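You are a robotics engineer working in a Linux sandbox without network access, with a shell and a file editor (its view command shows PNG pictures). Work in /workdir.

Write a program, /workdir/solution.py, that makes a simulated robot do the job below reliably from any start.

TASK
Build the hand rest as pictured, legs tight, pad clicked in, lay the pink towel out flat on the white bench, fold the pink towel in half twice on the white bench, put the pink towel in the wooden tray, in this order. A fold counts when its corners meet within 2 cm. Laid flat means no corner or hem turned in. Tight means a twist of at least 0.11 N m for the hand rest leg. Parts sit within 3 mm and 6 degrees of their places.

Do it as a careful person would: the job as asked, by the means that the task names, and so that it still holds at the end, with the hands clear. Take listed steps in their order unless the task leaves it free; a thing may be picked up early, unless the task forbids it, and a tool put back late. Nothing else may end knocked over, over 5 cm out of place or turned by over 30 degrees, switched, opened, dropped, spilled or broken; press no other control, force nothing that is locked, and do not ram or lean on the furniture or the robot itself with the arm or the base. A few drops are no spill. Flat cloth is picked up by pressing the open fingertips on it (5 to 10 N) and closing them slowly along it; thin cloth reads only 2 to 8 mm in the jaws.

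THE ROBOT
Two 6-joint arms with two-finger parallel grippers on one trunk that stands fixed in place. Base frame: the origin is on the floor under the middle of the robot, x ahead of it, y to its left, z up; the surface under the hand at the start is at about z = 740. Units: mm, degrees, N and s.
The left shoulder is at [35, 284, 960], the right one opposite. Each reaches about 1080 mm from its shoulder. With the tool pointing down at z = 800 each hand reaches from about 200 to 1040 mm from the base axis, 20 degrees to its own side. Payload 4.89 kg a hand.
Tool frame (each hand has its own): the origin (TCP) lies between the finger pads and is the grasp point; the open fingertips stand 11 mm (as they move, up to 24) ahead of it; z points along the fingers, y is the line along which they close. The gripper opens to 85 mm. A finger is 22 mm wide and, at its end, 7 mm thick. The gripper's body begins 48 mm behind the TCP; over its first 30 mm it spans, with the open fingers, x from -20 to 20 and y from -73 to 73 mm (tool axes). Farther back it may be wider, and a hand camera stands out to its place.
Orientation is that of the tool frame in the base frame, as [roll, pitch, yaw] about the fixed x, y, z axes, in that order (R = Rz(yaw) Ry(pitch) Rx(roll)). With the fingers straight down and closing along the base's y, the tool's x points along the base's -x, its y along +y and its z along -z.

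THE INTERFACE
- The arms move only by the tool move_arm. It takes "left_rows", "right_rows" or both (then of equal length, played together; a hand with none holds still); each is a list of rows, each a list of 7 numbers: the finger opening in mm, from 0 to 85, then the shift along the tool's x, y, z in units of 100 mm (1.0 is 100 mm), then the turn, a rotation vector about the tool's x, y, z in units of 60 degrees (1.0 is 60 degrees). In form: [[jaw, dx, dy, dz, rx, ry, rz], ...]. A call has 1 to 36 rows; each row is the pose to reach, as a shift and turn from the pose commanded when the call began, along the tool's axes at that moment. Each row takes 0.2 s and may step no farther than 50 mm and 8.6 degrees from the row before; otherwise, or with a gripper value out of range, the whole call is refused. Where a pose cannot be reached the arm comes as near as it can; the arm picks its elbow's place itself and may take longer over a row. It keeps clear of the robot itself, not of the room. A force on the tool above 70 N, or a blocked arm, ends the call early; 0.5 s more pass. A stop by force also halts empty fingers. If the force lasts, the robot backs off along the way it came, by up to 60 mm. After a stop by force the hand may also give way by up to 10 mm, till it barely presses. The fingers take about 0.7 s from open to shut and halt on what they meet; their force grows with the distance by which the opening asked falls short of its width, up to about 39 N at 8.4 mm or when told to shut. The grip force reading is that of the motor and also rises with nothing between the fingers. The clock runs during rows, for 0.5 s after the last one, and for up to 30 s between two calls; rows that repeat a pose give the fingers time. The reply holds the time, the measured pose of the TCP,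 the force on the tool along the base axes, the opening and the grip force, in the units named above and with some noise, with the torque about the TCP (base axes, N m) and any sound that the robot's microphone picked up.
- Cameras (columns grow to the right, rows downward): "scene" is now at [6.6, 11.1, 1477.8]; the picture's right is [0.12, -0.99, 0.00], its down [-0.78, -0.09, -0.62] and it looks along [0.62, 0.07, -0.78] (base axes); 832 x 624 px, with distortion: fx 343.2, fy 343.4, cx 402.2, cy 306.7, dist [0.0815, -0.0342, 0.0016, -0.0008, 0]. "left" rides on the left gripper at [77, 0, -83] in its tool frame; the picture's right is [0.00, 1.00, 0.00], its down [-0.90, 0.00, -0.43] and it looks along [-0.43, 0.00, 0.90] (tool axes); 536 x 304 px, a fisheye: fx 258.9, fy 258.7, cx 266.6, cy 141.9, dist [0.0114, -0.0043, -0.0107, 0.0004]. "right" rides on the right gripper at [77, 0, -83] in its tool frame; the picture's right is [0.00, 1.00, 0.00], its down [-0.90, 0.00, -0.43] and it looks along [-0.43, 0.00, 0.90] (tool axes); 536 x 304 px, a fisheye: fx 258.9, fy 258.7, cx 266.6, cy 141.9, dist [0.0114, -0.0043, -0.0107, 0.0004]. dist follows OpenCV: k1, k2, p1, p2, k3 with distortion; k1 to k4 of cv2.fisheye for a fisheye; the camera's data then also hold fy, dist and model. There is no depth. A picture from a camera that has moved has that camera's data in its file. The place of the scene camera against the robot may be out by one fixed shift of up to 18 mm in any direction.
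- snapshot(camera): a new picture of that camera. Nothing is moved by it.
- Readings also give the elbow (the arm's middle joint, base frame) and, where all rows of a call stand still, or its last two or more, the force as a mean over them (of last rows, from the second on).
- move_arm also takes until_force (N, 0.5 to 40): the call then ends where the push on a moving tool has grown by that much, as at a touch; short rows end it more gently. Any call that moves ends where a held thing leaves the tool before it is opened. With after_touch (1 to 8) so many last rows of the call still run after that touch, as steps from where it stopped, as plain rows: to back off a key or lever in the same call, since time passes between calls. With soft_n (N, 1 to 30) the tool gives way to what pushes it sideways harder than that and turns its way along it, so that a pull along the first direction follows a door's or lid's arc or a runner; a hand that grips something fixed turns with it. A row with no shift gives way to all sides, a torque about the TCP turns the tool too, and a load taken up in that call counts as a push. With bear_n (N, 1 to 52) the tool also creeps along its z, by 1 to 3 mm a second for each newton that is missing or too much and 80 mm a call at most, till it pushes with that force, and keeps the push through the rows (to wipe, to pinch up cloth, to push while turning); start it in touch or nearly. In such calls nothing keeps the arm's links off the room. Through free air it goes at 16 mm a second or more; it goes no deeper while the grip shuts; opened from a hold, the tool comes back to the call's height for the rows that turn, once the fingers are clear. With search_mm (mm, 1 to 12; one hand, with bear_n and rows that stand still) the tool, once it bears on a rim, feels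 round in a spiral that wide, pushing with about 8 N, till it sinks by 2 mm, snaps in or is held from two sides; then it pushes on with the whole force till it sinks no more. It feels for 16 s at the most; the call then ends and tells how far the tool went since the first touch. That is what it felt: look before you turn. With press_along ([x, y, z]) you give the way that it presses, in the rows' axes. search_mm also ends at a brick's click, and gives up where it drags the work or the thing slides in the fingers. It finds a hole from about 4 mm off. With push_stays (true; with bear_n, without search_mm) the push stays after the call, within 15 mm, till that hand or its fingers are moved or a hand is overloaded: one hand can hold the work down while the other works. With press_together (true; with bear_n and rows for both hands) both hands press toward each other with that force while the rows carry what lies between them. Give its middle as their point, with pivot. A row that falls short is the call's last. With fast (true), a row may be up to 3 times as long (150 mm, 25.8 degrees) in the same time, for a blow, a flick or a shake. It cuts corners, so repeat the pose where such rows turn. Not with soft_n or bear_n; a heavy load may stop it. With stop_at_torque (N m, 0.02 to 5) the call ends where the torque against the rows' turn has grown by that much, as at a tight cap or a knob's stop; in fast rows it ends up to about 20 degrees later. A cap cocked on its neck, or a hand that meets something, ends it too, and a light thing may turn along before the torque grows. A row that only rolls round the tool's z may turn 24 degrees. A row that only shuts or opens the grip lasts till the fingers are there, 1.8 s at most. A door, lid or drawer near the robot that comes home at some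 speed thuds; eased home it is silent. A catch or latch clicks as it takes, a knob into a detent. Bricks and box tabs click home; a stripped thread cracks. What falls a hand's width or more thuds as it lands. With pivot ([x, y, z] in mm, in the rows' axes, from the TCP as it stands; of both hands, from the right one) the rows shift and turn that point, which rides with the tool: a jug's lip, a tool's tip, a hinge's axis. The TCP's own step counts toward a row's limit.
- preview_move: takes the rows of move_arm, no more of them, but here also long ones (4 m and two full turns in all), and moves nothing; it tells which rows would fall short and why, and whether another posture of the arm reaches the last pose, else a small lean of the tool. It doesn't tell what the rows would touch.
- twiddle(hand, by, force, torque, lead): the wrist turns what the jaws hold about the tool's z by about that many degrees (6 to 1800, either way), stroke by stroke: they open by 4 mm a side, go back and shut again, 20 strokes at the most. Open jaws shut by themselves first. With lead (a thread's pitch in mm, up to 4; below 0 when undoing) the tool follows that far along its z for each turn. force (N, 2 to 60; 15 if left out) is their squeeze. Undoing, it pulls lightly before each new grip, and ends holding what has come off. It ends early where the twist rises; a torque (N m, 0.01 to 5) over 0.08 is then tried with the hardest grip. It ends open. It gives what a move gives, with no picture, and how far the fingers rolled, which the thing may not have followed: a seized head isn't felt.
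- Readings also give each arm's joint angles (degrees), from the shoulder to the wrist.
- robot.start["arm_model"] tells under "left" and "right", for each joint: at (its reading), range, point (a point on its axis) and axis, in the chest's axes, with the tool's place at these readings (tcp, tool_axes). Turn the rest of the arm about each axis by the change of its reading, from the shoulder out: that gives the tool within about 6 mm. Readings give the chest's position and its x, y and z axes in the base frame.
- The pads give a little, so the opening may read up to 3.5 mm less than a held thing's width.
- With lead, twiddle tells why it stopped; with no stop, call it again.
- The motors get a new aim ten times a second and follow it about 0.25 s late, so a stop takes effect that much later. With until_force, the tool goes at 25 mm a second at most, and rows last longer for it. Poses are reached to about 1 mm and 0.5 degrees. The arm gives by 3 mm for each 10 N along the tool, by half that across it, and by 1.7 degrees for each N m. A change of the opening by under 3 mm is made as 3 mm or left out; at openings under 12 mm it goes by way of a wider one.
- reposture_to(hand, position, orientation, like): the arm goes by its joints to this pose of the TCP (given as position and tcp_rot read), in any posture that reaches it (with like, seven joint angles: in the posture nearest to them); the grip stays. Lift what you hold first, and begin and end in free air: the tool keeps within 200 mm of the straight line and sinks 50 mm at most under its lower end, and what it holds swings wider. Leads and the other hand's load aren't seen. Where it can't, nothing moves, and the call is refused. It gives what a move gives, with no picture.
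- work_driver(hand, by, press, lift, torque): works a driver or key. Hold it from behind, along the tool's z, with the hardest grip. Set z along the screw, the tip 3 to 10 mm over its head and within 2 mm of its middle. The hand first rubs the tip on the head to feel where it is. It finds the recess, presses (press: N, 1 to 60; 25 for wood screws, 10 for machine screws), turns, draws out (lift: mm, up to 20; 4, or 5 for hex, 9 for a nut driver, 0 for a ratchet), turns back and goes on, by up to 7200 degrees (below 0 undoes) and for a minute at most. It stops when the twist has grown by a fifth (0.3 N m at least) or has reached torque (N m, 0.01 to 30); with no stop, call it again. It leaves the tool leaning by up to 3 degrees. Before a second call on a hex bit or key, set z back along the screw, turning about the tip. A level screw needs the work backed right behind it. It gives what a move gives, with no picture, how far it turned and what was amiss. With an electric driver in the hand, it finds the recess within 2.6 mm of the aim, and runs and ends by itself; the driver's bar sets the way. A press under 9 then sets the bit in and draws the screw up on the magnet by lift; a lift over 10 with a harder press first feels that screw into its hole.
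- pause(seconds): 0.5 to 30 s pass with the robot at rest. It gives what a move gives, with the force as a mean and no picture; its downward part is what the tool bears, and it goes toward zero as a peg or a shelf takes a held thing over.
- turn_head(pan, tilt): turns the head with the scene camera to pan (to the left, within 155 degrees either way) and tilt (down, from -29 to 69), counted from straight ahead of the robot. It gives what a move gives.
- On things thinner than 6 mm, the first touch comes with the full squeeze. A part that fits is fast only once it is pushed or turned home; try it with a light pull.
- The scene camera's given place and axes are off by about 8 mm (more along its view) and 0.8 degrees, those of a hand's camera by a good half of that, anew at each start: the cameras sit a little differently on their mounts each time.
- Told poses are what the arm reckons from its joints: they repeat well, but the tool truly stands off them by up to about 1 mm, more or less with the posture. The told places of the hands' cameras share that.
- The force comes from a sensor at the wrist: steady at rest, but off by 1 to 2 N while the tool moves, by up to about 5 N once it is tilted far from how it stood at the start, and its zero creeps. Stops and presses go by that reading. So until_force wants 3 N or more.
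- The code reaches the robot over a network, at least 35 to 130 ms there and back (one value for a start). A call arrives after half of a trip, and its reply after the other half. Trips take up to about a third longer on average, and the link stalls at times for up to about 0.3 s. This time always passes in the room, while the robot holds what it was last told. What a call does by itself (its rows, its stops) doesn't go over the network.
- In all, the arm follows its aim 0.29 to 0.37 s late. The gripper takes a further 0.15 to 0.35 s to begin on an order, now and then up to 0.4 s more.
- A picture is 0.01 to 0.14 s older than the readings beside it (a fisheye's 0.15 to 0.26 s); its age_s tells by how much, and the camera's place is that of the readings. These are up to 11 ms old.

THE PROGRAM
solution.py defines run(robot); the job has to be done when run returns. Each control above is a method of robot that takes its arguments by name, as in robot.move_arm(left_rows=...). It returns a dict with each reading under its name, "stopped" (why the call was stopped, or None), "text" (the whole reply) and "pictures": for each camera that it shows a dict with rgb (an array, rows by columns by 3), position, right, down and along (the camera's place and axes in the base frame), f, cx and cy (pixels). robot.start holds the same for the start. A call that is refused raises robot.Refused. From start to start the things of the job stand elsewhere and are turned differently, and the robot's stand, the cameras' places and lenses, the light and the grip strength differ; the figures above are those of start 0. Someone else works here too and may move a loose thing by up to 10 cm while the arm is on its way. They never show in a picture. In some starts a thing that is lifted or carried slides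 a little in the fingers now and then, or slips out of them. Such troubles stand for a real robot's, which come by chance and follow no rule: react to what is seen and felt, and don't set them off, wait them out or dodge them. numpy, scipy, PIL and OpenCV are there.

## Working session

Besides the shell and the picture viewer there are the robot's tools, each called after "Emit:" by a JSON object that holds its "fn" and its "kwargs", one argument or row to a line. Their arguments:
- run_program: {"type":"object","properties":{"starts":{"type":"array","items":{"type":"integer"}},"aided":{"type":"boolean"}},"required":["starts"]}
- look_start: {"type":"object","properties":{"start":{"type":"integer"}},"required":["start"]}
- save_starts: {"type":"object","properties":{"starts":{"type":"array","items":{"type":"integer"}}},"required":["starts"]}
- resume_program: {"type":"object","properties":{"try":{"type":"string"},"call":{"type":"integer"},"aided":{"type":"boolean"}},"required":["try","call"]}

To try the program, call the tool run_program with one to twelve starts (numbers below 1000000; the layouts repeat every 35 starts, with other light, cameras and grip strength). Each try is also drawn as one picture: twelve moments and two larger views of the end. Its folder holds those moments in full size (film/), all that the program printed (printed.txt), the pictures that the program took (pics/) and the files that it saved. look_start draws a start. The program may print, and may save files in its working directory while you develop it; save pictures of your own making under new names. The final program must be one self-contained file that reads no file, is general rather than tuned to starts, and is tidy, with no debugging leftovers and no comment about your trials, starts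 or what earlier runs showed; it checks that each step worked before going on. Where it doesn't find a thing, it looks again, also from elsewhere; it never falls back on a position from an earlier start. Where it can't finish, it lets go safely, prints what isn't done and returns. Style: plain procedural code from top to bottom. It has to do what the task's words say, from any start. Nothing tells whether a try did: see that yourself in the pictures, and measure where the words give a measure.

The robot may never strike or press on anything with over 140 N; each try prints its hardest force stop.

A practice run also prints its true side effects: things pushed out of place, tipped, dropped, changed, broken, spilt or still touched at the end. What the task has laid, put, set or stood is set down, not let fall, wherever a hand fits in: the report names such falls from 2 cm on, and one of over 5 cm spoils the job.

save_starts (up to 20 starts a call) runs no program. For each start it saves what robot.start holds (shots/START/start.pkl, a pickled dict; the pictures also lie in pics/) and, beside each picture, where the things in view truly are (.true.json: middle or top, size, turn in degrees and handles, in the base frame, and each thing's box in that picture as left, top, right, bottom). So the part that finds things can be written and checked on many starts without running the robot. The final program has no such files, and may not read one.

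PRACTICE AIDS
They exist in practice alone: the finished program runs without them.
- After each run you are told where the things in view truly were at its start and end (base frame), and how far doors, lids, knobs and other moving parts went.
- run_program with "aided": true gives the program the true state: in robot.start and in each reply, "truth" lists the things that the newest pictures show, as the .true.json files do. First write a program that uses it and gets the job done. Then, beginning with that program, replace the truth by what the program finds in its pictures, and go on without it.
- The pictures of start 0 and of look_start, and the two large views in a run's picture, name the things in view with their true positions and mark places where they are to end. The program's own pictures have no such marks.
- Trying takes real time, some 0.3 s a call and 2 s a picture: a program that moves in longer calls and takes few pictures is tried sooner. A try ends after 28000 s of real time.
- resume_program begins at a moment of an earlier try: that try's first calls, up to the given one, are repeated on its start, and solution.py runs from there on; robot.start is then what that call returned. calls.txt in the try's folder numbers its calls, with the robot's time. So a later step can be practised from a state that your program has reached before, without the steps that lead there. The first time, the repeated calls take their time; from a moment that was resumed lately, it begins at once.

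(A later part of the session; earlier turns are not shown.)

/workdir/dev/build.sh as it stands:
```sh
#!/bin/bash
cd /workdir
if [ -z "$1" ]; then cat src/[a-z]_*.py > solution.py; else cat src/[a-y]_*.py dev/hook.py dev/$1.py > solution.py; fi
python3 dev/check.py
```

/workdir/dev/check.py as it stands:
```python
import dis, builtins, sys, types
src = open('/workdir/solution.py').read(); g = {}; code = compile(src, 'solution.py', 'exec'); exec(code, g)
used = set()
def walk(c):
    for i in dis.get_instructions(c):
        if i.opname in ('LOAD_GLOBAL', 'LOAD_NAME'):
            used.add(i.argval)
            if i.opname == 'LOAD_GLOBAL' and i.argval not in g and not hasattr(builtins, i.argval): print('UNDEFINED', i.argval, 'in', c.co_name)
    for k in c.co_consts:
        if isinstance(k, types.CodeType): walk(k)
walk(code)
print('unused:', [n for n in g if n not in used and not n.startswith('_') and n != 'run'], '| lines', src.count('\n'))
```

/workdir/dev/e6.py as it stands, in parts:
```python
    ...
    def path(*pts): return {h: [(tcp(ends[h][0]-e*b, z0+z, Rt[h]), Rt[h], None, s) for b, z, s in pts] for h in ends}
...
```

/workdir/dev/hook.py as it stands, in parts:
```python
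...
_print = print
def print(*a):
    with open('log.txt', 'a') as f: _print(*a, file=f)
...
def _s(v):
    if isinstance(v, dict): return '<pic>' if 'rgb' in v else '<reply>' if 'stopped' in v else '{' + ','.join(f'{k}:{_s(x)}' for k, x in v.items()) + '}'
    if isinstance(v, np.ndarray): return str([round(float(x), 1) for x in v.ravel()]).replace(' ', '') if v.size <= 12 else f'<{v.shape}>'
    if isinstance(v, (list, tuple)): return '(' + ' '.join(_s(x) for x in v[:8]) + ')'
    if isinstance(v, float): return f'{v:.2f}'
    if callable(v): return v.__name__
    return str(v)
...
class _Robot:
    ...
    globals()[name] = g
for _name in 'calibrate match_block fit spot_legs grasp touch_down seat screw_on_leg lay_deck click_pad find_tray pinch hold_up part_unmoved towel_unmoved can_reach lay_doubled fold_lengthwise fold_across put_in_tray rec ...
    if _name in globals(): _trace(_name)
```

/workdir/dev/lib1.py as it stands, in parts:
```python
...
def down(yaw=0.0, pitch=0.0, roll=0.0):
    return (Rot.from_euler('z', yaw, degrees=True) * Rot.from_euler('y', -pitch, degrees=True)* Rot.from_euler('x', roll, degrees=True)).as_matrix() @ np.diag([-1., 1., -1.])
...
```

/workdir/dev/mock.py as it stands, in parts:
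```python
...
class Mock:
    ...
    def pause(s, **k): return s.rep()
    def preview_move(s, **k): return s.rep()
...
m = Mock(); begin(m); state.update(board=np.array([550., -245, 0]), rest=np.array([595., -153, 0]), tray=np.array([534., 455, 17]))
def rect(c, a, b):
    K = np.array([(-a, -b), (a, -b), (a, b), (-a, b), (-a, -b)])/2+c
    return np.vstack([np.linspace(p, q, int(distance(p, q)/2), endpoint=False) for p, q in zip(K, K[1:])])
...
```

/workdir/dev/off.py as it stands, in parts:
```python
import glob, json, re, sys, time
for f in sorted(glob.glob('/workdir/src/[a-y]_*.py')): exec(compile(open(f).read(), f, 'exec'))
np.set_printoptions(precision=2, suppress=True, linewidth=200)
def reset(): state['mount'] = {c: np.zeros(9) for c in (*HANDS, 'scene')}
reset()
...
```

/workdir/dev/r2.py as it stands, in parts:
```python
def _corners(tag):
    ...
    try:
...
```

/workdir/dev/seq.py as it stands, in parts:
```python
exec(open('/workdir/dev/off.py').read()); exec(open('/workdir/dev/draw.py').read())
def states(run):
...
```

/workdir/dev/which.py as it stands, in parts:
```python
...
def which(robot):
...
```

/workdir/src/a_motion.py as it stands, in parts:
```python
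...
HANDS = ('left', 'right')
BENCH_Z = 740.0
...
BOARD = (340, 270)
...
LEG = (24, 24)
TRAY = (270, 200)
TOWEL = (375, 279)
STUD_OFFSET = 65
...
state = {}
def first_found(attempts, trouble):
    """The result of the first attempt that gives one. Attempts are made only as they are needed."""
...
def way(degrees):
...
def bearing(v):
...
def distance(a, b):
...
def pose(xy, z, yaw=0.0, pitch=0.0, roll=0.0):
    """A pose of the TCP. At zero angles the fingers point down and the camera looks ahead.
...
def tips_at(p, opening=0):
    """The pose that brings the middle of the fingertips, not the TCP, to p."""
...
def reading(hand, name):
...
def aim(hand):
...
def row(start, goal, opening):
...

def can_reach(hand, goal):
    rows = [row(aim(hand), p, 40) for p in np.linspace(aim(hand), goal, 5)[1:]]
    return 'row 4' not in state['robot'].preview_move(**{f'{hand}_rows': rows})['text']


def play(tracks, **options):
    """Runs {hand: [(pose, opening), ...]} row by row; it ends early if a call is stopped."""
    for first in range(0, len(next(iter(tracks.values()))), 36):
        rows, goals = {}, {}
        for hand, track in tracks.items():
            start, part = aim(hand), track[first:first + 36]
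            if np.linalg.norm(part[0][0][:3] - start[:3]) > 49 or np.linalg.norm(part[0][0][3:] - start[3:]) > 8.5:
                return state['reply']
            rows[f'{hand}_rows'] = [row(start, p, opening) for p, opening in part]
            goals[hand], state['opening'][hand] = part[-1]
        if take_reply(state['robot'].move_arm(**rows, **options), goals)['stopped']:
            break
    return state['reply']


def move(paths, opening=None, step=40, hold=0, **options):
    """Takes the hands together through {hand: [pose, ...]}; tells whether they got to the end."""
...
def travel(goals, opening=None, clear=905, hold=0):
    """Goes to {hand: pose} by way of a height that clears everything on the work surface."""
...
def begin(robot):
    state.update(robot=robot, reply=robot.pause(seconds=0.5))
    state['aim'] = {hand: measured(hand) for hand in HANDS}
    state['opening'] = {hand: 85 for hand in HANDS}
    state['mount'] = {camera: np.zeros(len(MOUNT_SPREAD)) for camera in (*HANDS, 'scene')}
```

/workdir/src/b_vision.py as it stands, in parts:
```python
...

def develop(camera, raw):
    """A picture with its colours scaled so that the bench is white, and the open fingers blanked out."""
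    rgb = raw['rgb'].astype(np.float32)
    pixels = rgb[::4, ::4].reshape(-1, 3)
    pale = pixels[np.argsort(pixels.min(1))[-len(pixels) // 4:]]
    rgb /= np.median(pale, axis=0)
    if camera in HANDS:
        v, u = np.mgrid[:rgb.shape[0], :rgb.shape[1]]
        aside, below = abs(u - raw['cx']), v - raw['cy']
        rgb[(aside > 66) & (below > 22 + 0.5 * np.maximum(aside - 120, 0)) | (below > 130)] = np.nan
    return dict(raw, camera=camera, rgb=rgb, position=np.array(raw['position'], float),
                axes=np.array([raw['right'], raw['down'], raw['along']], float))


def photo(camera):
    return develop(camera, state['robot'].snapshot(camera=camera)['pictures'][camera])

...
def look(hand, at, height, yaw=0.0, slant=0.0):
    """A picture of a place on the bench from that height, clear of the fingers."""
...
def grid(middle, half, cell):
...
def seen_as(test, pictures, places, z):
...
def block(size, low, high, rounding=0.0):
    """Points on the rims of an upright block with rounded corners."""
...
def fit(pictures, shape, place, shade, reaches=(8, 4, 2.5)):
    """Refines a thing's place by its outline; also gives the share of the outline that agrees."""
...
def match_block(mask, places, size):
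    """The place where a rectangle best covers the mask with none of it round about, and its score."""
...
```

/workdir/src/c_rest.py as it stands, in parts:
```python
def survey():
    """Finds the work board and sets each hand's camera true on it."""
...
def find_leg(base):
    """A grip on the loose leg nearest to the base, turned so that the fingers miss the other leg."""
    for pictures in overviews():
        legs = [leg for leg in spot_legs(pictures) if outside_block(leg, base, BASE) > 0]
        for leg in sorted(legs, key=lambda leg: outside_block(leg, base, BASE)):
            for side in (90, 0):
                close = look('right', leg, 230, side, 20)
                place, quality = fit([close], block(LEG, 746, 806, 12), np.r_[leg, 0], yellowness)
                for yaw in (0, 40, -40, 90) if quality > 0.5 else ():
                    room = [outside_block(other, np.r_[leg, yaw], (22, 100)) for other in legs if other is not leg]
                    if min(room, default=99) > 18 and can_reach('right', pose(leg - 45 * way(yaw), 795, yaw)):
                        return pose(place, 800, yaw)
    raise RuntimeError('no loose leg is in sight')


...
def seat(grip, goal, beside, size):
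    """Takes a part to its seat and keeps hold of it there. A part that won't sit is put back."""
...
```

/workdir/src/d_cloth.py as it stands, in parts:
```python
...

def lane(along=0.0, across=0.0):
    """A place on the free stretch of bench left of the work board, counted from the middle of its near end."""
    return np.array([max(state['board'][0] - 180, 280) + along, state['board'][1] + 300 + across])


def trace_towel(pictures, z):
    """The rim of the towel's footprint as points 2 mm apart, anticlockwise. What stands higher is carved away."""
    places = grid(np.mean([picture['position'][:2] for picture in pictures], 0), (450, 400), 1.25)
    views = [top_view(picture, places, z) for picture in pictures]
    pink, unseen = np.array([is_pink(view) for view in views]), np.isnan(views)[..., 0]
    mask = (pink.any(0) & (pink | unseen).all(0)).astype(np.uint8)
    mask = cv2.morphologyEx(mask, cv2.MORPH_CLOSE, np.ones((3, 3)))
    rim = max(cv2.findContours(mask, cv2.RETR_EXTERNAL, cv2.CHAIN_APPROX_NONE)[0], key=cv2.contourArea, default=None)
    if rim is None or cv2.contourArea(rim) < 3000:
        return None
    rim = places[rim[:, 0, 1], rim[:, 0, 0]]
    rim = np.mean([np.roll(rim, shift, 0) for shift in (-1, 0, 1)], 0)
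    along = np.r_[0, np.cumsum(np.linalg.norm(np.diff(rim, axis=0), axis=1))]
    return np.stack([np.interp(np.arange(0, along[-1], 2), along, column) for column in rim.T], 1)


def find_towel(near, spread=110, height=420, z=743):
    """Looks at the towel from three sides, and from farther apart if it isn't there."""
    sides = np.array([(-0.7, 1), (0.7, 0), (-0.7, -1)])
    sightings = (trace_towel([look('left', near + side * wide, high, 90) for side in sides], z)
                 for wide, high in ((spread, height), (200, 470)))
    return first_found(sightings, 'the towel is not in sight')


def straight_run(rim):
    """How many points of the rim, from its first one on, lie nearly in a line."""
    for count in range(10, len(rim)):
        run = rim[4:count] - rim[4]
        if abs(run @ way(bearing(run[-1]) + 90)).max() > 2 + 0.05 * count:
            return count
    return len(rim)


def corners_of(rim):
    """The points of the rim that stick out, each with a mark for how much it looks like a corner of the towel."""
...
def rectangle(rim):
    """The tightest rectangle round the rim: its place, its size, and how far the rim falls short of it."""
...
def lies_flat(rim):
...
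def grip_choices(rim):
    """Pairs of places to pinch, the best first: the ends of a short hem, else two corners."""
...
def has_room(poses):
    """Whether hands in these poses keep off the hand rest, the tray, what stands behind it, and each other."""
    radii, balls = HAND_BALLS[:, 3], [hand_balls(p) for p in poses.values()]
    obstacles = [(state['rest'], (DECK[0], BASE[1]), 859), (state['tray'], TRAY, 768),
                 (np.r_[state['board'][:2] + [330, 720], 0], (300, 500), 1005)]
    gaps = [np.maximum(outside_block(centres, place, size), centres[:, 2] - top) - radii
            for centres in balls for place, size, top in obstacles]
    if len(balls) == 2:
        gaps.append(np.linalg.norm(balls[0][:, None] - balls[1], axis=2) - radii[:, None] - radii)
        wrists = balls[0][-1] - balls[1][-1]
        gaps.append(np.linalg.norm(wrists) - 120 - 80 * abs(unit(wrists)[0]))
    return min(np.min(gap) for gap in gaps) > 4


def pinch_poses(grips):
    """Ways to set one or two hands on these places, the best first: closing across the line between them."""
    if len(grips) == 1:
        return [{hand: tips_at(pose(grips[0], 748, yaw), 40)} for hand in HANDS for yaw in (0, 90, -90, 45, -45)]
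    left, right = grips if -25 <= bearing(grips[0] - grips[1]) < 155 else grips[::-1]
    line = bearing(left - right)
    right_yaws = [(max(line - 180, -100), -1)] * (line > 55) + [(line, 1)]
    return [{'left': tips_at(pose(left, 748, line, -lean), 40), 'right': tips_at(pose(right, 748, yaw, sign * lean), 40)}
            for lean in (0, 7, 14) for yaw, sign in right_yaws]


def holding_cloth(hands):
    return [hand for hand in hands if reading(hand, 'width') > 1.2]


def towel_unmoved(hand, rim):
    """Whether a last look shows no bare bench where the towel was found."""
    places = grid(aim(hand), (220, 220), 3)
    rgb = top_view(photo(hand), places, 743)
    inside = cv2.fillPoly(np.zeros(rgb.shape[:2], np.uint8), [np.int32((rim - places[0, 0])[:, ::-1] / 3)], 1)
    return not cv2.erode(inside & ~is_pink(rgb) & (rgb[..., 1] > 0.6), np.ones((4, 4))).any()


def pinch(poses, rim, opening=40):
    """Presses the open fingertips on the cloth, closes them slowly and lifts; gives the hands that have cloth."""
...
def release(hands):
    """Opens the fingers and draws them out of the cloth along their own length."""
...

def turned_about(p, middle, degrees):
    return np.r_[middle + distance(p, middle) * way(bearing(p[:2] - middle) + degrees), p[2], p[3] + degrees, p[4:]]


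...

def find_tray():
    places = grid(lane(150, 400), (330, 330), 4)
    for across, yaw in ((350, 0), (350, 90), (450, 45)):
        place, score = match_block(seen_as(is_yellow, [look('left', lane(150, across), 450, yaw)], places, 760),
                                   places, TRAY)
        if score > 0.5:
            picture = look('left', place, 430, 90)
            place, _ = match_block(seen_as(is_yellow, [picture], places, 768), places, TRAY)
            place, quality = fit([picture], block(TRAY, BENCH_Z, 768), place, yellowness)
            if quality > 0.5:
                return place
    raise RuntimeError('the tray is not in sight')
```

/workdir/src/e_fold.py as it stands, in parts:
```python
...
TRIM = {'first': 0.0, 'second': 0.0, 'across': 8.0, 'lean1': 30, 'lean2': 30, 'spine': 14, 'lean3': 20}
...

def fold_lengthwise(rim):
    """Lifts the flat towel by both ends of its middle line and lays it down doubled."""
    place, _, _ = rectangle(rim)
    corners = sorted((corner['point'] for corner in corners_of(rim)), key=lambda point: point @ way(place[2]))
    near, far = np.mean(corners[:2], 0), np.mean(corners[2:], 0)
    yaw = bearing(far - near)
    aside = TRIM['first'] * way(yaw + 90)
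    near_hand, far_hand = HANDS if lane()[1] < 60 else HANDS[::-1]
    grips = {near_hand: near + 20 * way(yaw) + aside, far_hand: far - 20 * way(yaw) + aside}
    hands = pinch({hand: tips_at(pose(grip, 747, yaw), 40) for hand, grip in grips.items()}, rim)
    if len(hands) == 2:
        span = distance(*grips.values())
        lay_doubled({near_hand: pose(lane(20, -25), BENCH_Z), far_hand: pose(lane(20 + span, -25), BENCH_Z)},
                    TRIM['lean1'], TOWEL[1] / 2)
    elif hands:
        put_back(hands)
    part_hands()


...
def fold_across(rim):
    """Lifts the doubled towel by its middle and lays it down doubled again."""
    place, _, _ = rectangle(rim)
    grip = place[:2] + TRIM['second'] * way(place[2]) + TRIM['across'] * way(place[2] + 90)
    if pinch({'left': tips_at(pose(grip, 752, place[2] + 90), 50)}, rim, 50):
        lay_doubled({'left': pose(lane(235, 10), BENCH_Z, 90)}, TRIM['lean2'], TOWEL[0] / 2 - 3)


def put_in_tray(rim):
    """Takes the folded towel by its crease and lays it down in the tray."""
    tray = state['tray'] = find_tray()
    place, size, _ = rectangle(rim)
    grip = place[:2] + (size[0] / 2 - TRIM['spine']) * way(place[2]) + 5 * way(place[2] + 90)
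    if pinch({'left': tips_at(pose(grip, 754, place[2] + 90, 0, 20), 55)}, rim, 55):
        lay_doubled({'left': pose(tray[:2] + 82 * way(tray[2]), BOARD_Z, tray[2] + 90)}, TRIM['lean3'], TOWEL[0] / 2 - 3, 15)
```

```bash
cd /workdir; python3 - <<'E'
import re
def sub(f,a,b):
    s=open(f).read(); assert s.count(a)==1,(f,a,s.count(a)); open(f,'w').write(s.replace(a,b))
def between(f,a,b,new):
    s=open(f).read(); i=s.index(a); j=s.index(b,i) if b else len(s); open(f,'w').write(s[:i]+new+s[j:])
A,B,C,D,F=['src/'+x for x in ('a_motion.py','b_vision.py','c_rest.py','d_cloth.py','e_fold.py')]
sub(A,"TOWEL = (375, 279)","TOWEL = (381, 279)")
between(A,"def can_reach","def play",'''def can_reach(goals):
    rows = {f'{hand}_rows': [row(aim(hand), p, 40) for p in np.linspace(aim(hand), goal, 5)[1:]]
            for hand, goal in goals.items()}
    return 'fall short' not in state['robot'].preview_move(**rows)['text']


''')
sub(A,"state.update(robot=robot, reply=robot.pause(seconds=0.5))","state.update(robot=robot, reply=robot.pause(seconds=0.5), cast={})")
between(B,"def develop","    return dict(raw",'''def develop(camera, raw):
    """A picture with its colours scaled so that the bench is white, and the fingers blanked out.

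    A close picture that shows too little of the bench keeps the colour cast of the one before.
    """
    rgb = raw['rgb'].astype(np.float32)
    pixels = rgb[::4, ::4].reshape(-1, 3)
    white = np.median(pixels[np.argsort(pixels.min(1))[-len(pixels) // 4:]], axis=0)
    if raw['position'][2] > 1100 or abs(white / white[1] - state['cast'][camera]).max() < 0.05:
        state['cast'][camera] = white / white[1]
    rgb /= white[1] * state['cast'][camera]
    if camera in HANDS:
        v, u = np.mgrid[:rgb.shape[0], :rgb.shape[1]]
        aside, below = abs(u - raw['cx']) - 0.78 * state['opening'][camera], v - raw['cy']
        rgb[(aside > 0) & (below > 22 + 0.5 * np.maximum(aside - 54, 0)) | (below > 130)] = np.nan
''')
sub(C,"can_reach('right', pose(leg - 45 * way(yaw), 795, yaw))","can_reach({'right': pose(leg - 45 * way(yaw), 795, yaw)})")
between(D,"def lane","def trace_towel",'''def lane(along=0.0, across=0.0):
    """A place on the free stretch of bench left of the work board, counted from the middle of its near end."""
    side = max(state['board'][1] + BOARD[1] / 2, state['rest'][1] + 40)
    return np.array([max(state['board'][0] - 180, 280) + along, side + 165 + across])


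''')
sub(D,"    mask = cv2.morphologyEx(mask, cv2.MORPH_CLOSE, np.ones((3, 3)))\n","    mask = cv2.medianBlur(cv2.morphologyEx(mask, cv2.MORPH_CLOSE, np.ones((3, 3))), 5)\n")
between(D,"def find_towel","def straight_run",'''def find_towel(near, spread=110, height=420, z=743):
    """Looks at the towel from three sides, and from farther apart if it isn't there. The arm keeps off the wall."""
    sides, yaw = np.array([(-0.7, 1), (0.7, 0), (-0.7, -1)]), 90 if near[1] < lane(0, 150)[1] else -90
    sightings = (trace_towel([look('left', near + side * wide, high, yaw) for side in sides], z)
                 for wide, high in ((spread, height), (140, 470)))
    return first_found(sightings, 'the towel is not in sight')


''')
sub(D,"""                 (np.r_[state['board'][:2] + [330, 720], 0], (300, 500), 1005)]""",
"""                 *((np.r_[state['board'][:2] + at, 0], (200, 400), 1005) for at in ((280, 665), (390, 570)))]""")
between(D,"def pinch_poses","def towel_unmoved",'''def pinch_poses(grips):
    """Ways to set one or two hands on these places, the best first: closing across the line between them."""
    if len(grips) == 1:
        return [{hand: tips_at(pose(grips[0], 748, yaw), 40)} for hand in HANDS for yaw in (0, 90, -90, 45, -45)]
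    left, right = grips if -15 <= bearing(grips[0] - grips[1]) < 165 else grips[::-1]
    line = bearing(left - right)
    right_yaws = [(line, 1)] + [(max(line - 180, -100), -1)] * (line > 55)
    return [{'left': tips_at(pose(left, 748, min(line, 145), left_lean), 40),
             'right': tips_at(pose(right, 748, yaw, sign * right_lean), 40)}
            for left_lean, right_lean in ((0, 0), (-7, 7), (-14, 14), (-18, -18)) for yaw, sign in right_yaws]


def holding_cloth(hands):
    return [hand for hand in hands if reading(hand, 'width') > 2]


''')
between(D,"def turned_about","def find_tray",'''def carry(paths, step):
    """Takes cloth through {hand: [pose, ...]}. If it slips from one hand they go on, so that the other lays it down."""
    for goals in zip(*paths.values()):
        stage = {hand: [goal] for hand, goal in zip(paths, goals)}
        if not move(stage, step=step) and 'left the tool' in (state['reply']['stopped'] or ''):
            move(stage, step=step)


def hold_up(hands):
    """Lifts the towel clear over the lane, square to it, and pulls it taut; gives the span between the hands."""
    starts = {hand: aim(hand) for hand in hands}
    middle = np.mean([p[:2] for p in starts.values()], 0)
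    turn = 90 - bearing(starts['left'] - starts['right']) if len(hands) == 2 else -starts[hands[0]][3]
    top = 1160 if len(hands) == 2 else 1250
    carry({hand: [pose(middle + share * (lane(90) - middle)
                       + distance(p, middle) * way(bearing(p[:2] - middle) + share * turn), z, p[3] + share * turn, p[4])
                  for share, z in ((0, 930), (0.4, top), (1, top))] for hand, p in starts.items()}, 35)
    if len(holding_cloth(hands)) < 2:
        return 0
    move({hand: [np.r_[lane(90, across), aim(hand)[2:]]] for hand, across in zip(HANDS, (230, -230))},
         step=3, until_force=3)
    return distance(aim('left'), aim('right')) - 8


def drag_along(hands, span):
    """Lowers the hanging towel till its lower edge lies down, and draws the rest out along the lane."""
    hang = 345 if span else 420
    lean = np.interp(span, (100, 170), (12, 0)) if span else 0
    stages = [(-10, 814 + hang), (-5, 774 + hang), (90, 714 + hang), (min(hang, 400), 812 if span else 785)]
    sides = {'left': 1, 'right': -1}
    carry({hand: [pose(lane(along, sides[hand] * span / 2), z, aim(hand)[3], -lean * sides[hand] * np.sign(aim(hand)[3]))
                  for along, z in stages] for hand in hands}, 28)


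def drag_across(span):
    """The same for a hold that is wider than the lane: the hands line up along it and draw the towel across."""
    hang = np.interp(span, (340, 420), (290, 245))
    along = 35 + span / 2
    stages = [(150, 30, 1160, 60, 0), (200, 70, 1120, 30, 10), (along, hang - 115, 790 + hang, 0, 25),
              (along, hang - 125, 745 + hang, 0, 25), (along, hang - 200, 700 + hang, 0, 15), (along, -105, 785, 0, -20)]
    carry({hand: [tips_at(pose(lane(x, y) + side * span / 2 * way(line), z - 24, line, pitch * (1 - line / 90), roll))
                  for x, y, z, line, roll in stages] for hand, side, pitch in (('left', 1, 20), ('right', -1, 0))}, 28)


def spread_out(rim, tried):
    """Takes the towel by the best of its corners that have not been tried, and lays it down anew."""
    singles = [[corner['point'] + 20 * corner['inward']]
               for corner in sorted(corners_of(rim), key=lambda corner: -corner['mark'])]
    fresh = [grips for grips in grip_choices(rim) + singles
             if not any(len(old) == len(grips) and np.allclose(np.sort(old, 0), np.sort(grips, 0), atol=14) for old in tried)]
    grips, poses = first_found(((grips, poses) for grips in fresh + singles for poses in pinch_poses(grips)
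                                if has_room(poses) and can_reach(poses)), 'the towel offers no hold')
    tried.append(grips)
    step_aside([hand for hand in HANDS if hand not in poses])
    hands = pinch(poses, rim)
    step_aside([hand for hand in poses if hand not in hands])
    if hands:
        span = hold_up(hands)
        held = holding_cloth(hands)
        step_aside([hand for hand in hands if hand not in held])
        if len(held) == 2 and span > 285:
            drag_across(span)
        elif held:
            drag_along(held, span * (len(held) - 1))
        release(hands)
    step_aside(['right'])


def step_aside(hands):
    if hands:
        travel({hand: pose(lane(120, 330 if hand == 'left' else -420), 1060) for hand in hands}, 85)


''')
between(D,"def find_tray",None,'''def find_tray():
    places = grid(lane(150, 400), (330, 330), 4)
    for across, yaw in ((350, 0), (350, -90), (420, -45)):
        place, score = match_block(seen_as(is_yellow, [look('left', lane(150, across), 450, yaw)], places, 760),
                                   places, TRAY)
        if score > 0.5:
            picture = look('left', place, 430, -90)
            place, _ = match_block(seen_as(is_yellow, [picture], places, 768), places, TRAY)
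            place, quality = fit([picture], block(TRAY, BENCH_Z, 768), place, yellowness)
            if quality > 0.5:
                return place
    raise RuntimeError('the tray is not in sight')
''')
between(F,"TRIM = ","def fold_lengthwise",'''TRIM = {'first': 9.0, 'second': 0.0, 'across': 8.0, 'lean1': (30, 30), 'lean2': (30, 30), 'drag2': 60, 'spine': 14, 'lean3': (20, 20), 'across3': 5, 'drag3': 30}


def lay_doubled(ends, leans, hang, drag):
    """Lays down cloth that hangs from its crease, which is drawn to the hands' right till it comes to the ends.

    The loose edges touch down first and are dragged straight. Tells whether the hands still held it at the end.
    """
    early, late = leans
    stages = [(hang + drag + 20, hang + 60, late), (hang + drag + 20, hang + 10, early), (hang + drag - 60, hang - 25, early),
              (50, 75, min(early, late + 12)), (0, 15, late)]
    paths = {hand: [tips_at(pose(end[:2] + back * way(end[3] + 90), end[2] + up, end[3], 0, lean))
                    for back, up, lean in stages] for hand, end in ends.items()}
    carry({hand: [np.r_[aim(hand)[:2], path[0][2], aim(hand)[3:]], *path] for hand, path in paths.items()}, 18)
    held = len(holding_cloth(ends)) == len(ends)
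    release(ends)
    return held


''')
sub(F,"TRIM['lean1'], TOWEL[1] / 2)","TRIM['lean1'], 125, 30)")
sub(F,"TRIM['lean2'], TOWEL[0] / 2 - 3)","TRIM['lean2'], 165, TRIM['drag2'])")
sub(F,"TRIM['lean3'], TOWEL[0] / 2 - 3, 15)","TRIM['lean3'], 165, TRIM['drag3'])")
sub(F,"+ 5 * way(place[2] + 90)","+ TRIM['across3'] * way(place[2] + 90)")
sub('dev/off.py',"def reset(): state['mount']","state['cast'] = {c: np.zeros(3) for c in (*HANDS, 'scene')}; state['opening'] = {h: 85 for h in HANDS}\ndef reset(): state['mount']")
sub('dev/hook.py',"pinch hold_up","pinch hold_up drag_across drag_along")
E
cat > dev/ed.py <<'E'
import os; os.chdir('/workdir')
def sub(f,a,b):
    s=open(f).read(); assert s.count(a)==1,(f,a,s.count(a)); open(f,'w').write(s.replace(a,b))
def between(f,a,b,new):
    s=open(f).read(); i=s.index(a); j=s.index(b,i) if b else len(s); open(f,'w').write(s[:i]+new+s[j:])
A,B,C,D,F,Z=['src/'+x for x in ('a_motion.py','b_vision.py','c_rest.py','d_cloth.py','e_fold.py','z_run.py')]
E
cat dev/which.py | head -20
```

```text
STARTS = {0: [524, 199], 1: [544, 136], 2: [546, 278], 3: [523, 203], 4: [612, 369], 5: [707, 332], 6: [603, 160], 7: [545, 133], 8: [535, 355], 9: [622, 255], 10: [696, 292], 11: [561, 305], 12: [663, 316], 13: [570, 310], 14: [583, 223], 15: [590, 184], 16: [616, 225], 17: [552, 345], 18: [538, 156], 19: [506, 241], 20: [531, 180], 21: [520, 210], 22: [656, 183], 23: [635, 418], 24: [669, 395], 25: [678, 381], 26: [532, 174], 27: [630, 265], 28: [661, 274], 29: [621, 176], 30: [618, 180], 31: [618, 174], 32: [550, 109], 33: [679, 258], 34: [539, 154]}
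def which(robot):
    p = np.array(robot.start["left_position"][:2])
    return min(STARTS, key=lambda s: np.linalg.norm(p-STARTS[s]))
```

```bash
cd /workdir; cat dev/which.py > dev/r2.py; cat >> dev/r2.py <<'E'
def _corners(tag):
    t = _json.loads(open('towel.jsonl').readlines()[-1])[1]; C = np.array(t['own_corners'])
    D = np.linalg.norm(C[:, None, :2] - C[:, :2], axis=2)
    if tag == 'fold1': C = C[np.lexsort((C[:, 2], C[:, 0] > C[:, 0].mean()))]; print('RESULT fold1 top-bottom', _s(C[1]-C[0]), _s(C[3]-C[2]), t['lies_open'])
    elif tag == 'flat': print('RESULT flat', t['lies_open'], t['top_z'])
    else:
        C = C[np.argsort(C[:, 2])]; a = state['tray'][2] if 'tray' in tag else 0; R = np.array([[*way(a), 0], [*way(a+90), 0], [0, 0, 1]])
        print('RESULT', tag, 'spread %.0f' % D.max(), _json.dumps(((C - np.r_[C[:, :2].mean(0), C[0, 2]]) @ R.T).round().astype(int).tolist()).replace(' ', ''), t['lies_open'], t['top_z'])
def lay_flat():
    tried = []
    for attempt in range(8):
        rim = find_towel(lane(170))
        if lies_flat(rim): print('RESULT attempts', attempt); return rim
        spread_out(rim, tried)
    raise RuntimeError('not flat')
def run(robot):
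    V = [0, 2, 4, 6, 7, 11, 18, 19, 23, 33, 1, 15].index(which(robot))
    TRIM['lean2'] = [(30, 30), (45, 45), (60, 42), (72, 35)][V % 4]; TRIM['first'] = [7, 10, 13][V % 3]; TRIM['second'] = 0
    TRIM['lean3'] = [(20, 20), (40, 20), (60, 20)][V // 4]
    print('RESULT variant', TRIM['first'], TRIM['lean2'], TRIM['lean3'])
    begin(_Robot(robot))
    try:
        survey()
        state['rest'] = np.r_[state['board'][:2] + [45, 92], 0]
        state['tray'] = find_tray()
        rim = lay_flat(); _corners('flat')
        fold_lengthwise(rim); rim = find_towel(lane(190, 45), 60, 400, 745); _corners('fold1')
        fold_across(rim); rim = find_towel(lane(150, 0), 50, 330, 748); _corners('fold2')
        look('left', lane(70, 60), 130, 0, 40)
        put_in_tray(rim); rim = find_towel(state['tray'][:2], 50, 330, 754); rectangle(rim); _corners('tray')
        _print('done')
    except Exception as e:
        print(_tb.format_exc()); _print('FAILED', e)
E
bash dev/build.sh r2; cat > /tmp/t5.py <<'E'
exec(open('/workdir/dev/mock.py').read())
t=[]
for r in [rect(lane(170),150,190),rect(lane(170),340,279),rect(lane(170),340,279)]: spread_out(r,t)
rim=rect(lane(187),375,279); drag_along(HANDS,240); drag_along(['left'],0)
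_print(m.t); fold_lengthwise(rim); fold_across(rect(lane(187,45),375,140)); put_in_tray(rect(lane(150,0),190,140)); _print(m.t)
m.thing=24; _print(seat(pose((400,-200),800),pose((600,-150),815),pose((580,-150),811),LEG))
E
rm -f /tmp/log.txt; python3 /tmp/t5.py; grep -h "^ *\(pinch\|hold_up\|drag\)" /tmp/log.txt | cut -c1-150
```

```text
unused: ['build_hand_rest'] | lines 999
131.29999999999998
202.39999999999992
False
pinch ({left:[606.3,-25.9,769.9,0.0,-14.0,0.0],right:[473.7,-25.9,769.9,0.0,14.0,0.0]} <(340, 2)>) -> (left right)
hold_up ((left right)) -> 338.90
drag_across (338.90) -> None
pinch ({left:[384.0,178.5,770.5,90.0,0.0,0.0],right:[384.0,-68.5,770.5,90.0,0.0,0.0]} <(618, 2)>) -> (left right)
hold_up ((left right)) -> 452.00
drag_across (452.00) -> None
pinch ({left:[608.0,180.5,770.5,0.0,0.0,0.0],right:[386.0,180.5,770.5,0.0,0.0,0.0]} <(618, 2)>) -> (left right)
hold_up ((left right)) -> 428.20
drag_across (428.20) -> None
drag_along ((left right) 240) -> None
drag_along ((left) 0) -> None
 pinch ({left:[389.5,64.0,769.5,0.0,0.0,0.0],right:[724.5,64.0,769.5,0.0,0.0,0.0]} <(652, 2)>) -> (left right)
 pinch ({left:[557.0,108.0,773.0,90.0,0.0,0.0]} <(514, 2)> 50) -> (left)
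 pinch ({left:[607.8,60.0,772.8,90.0,0.0,20.0]} <(330, 2)> 55) -> (left)
```

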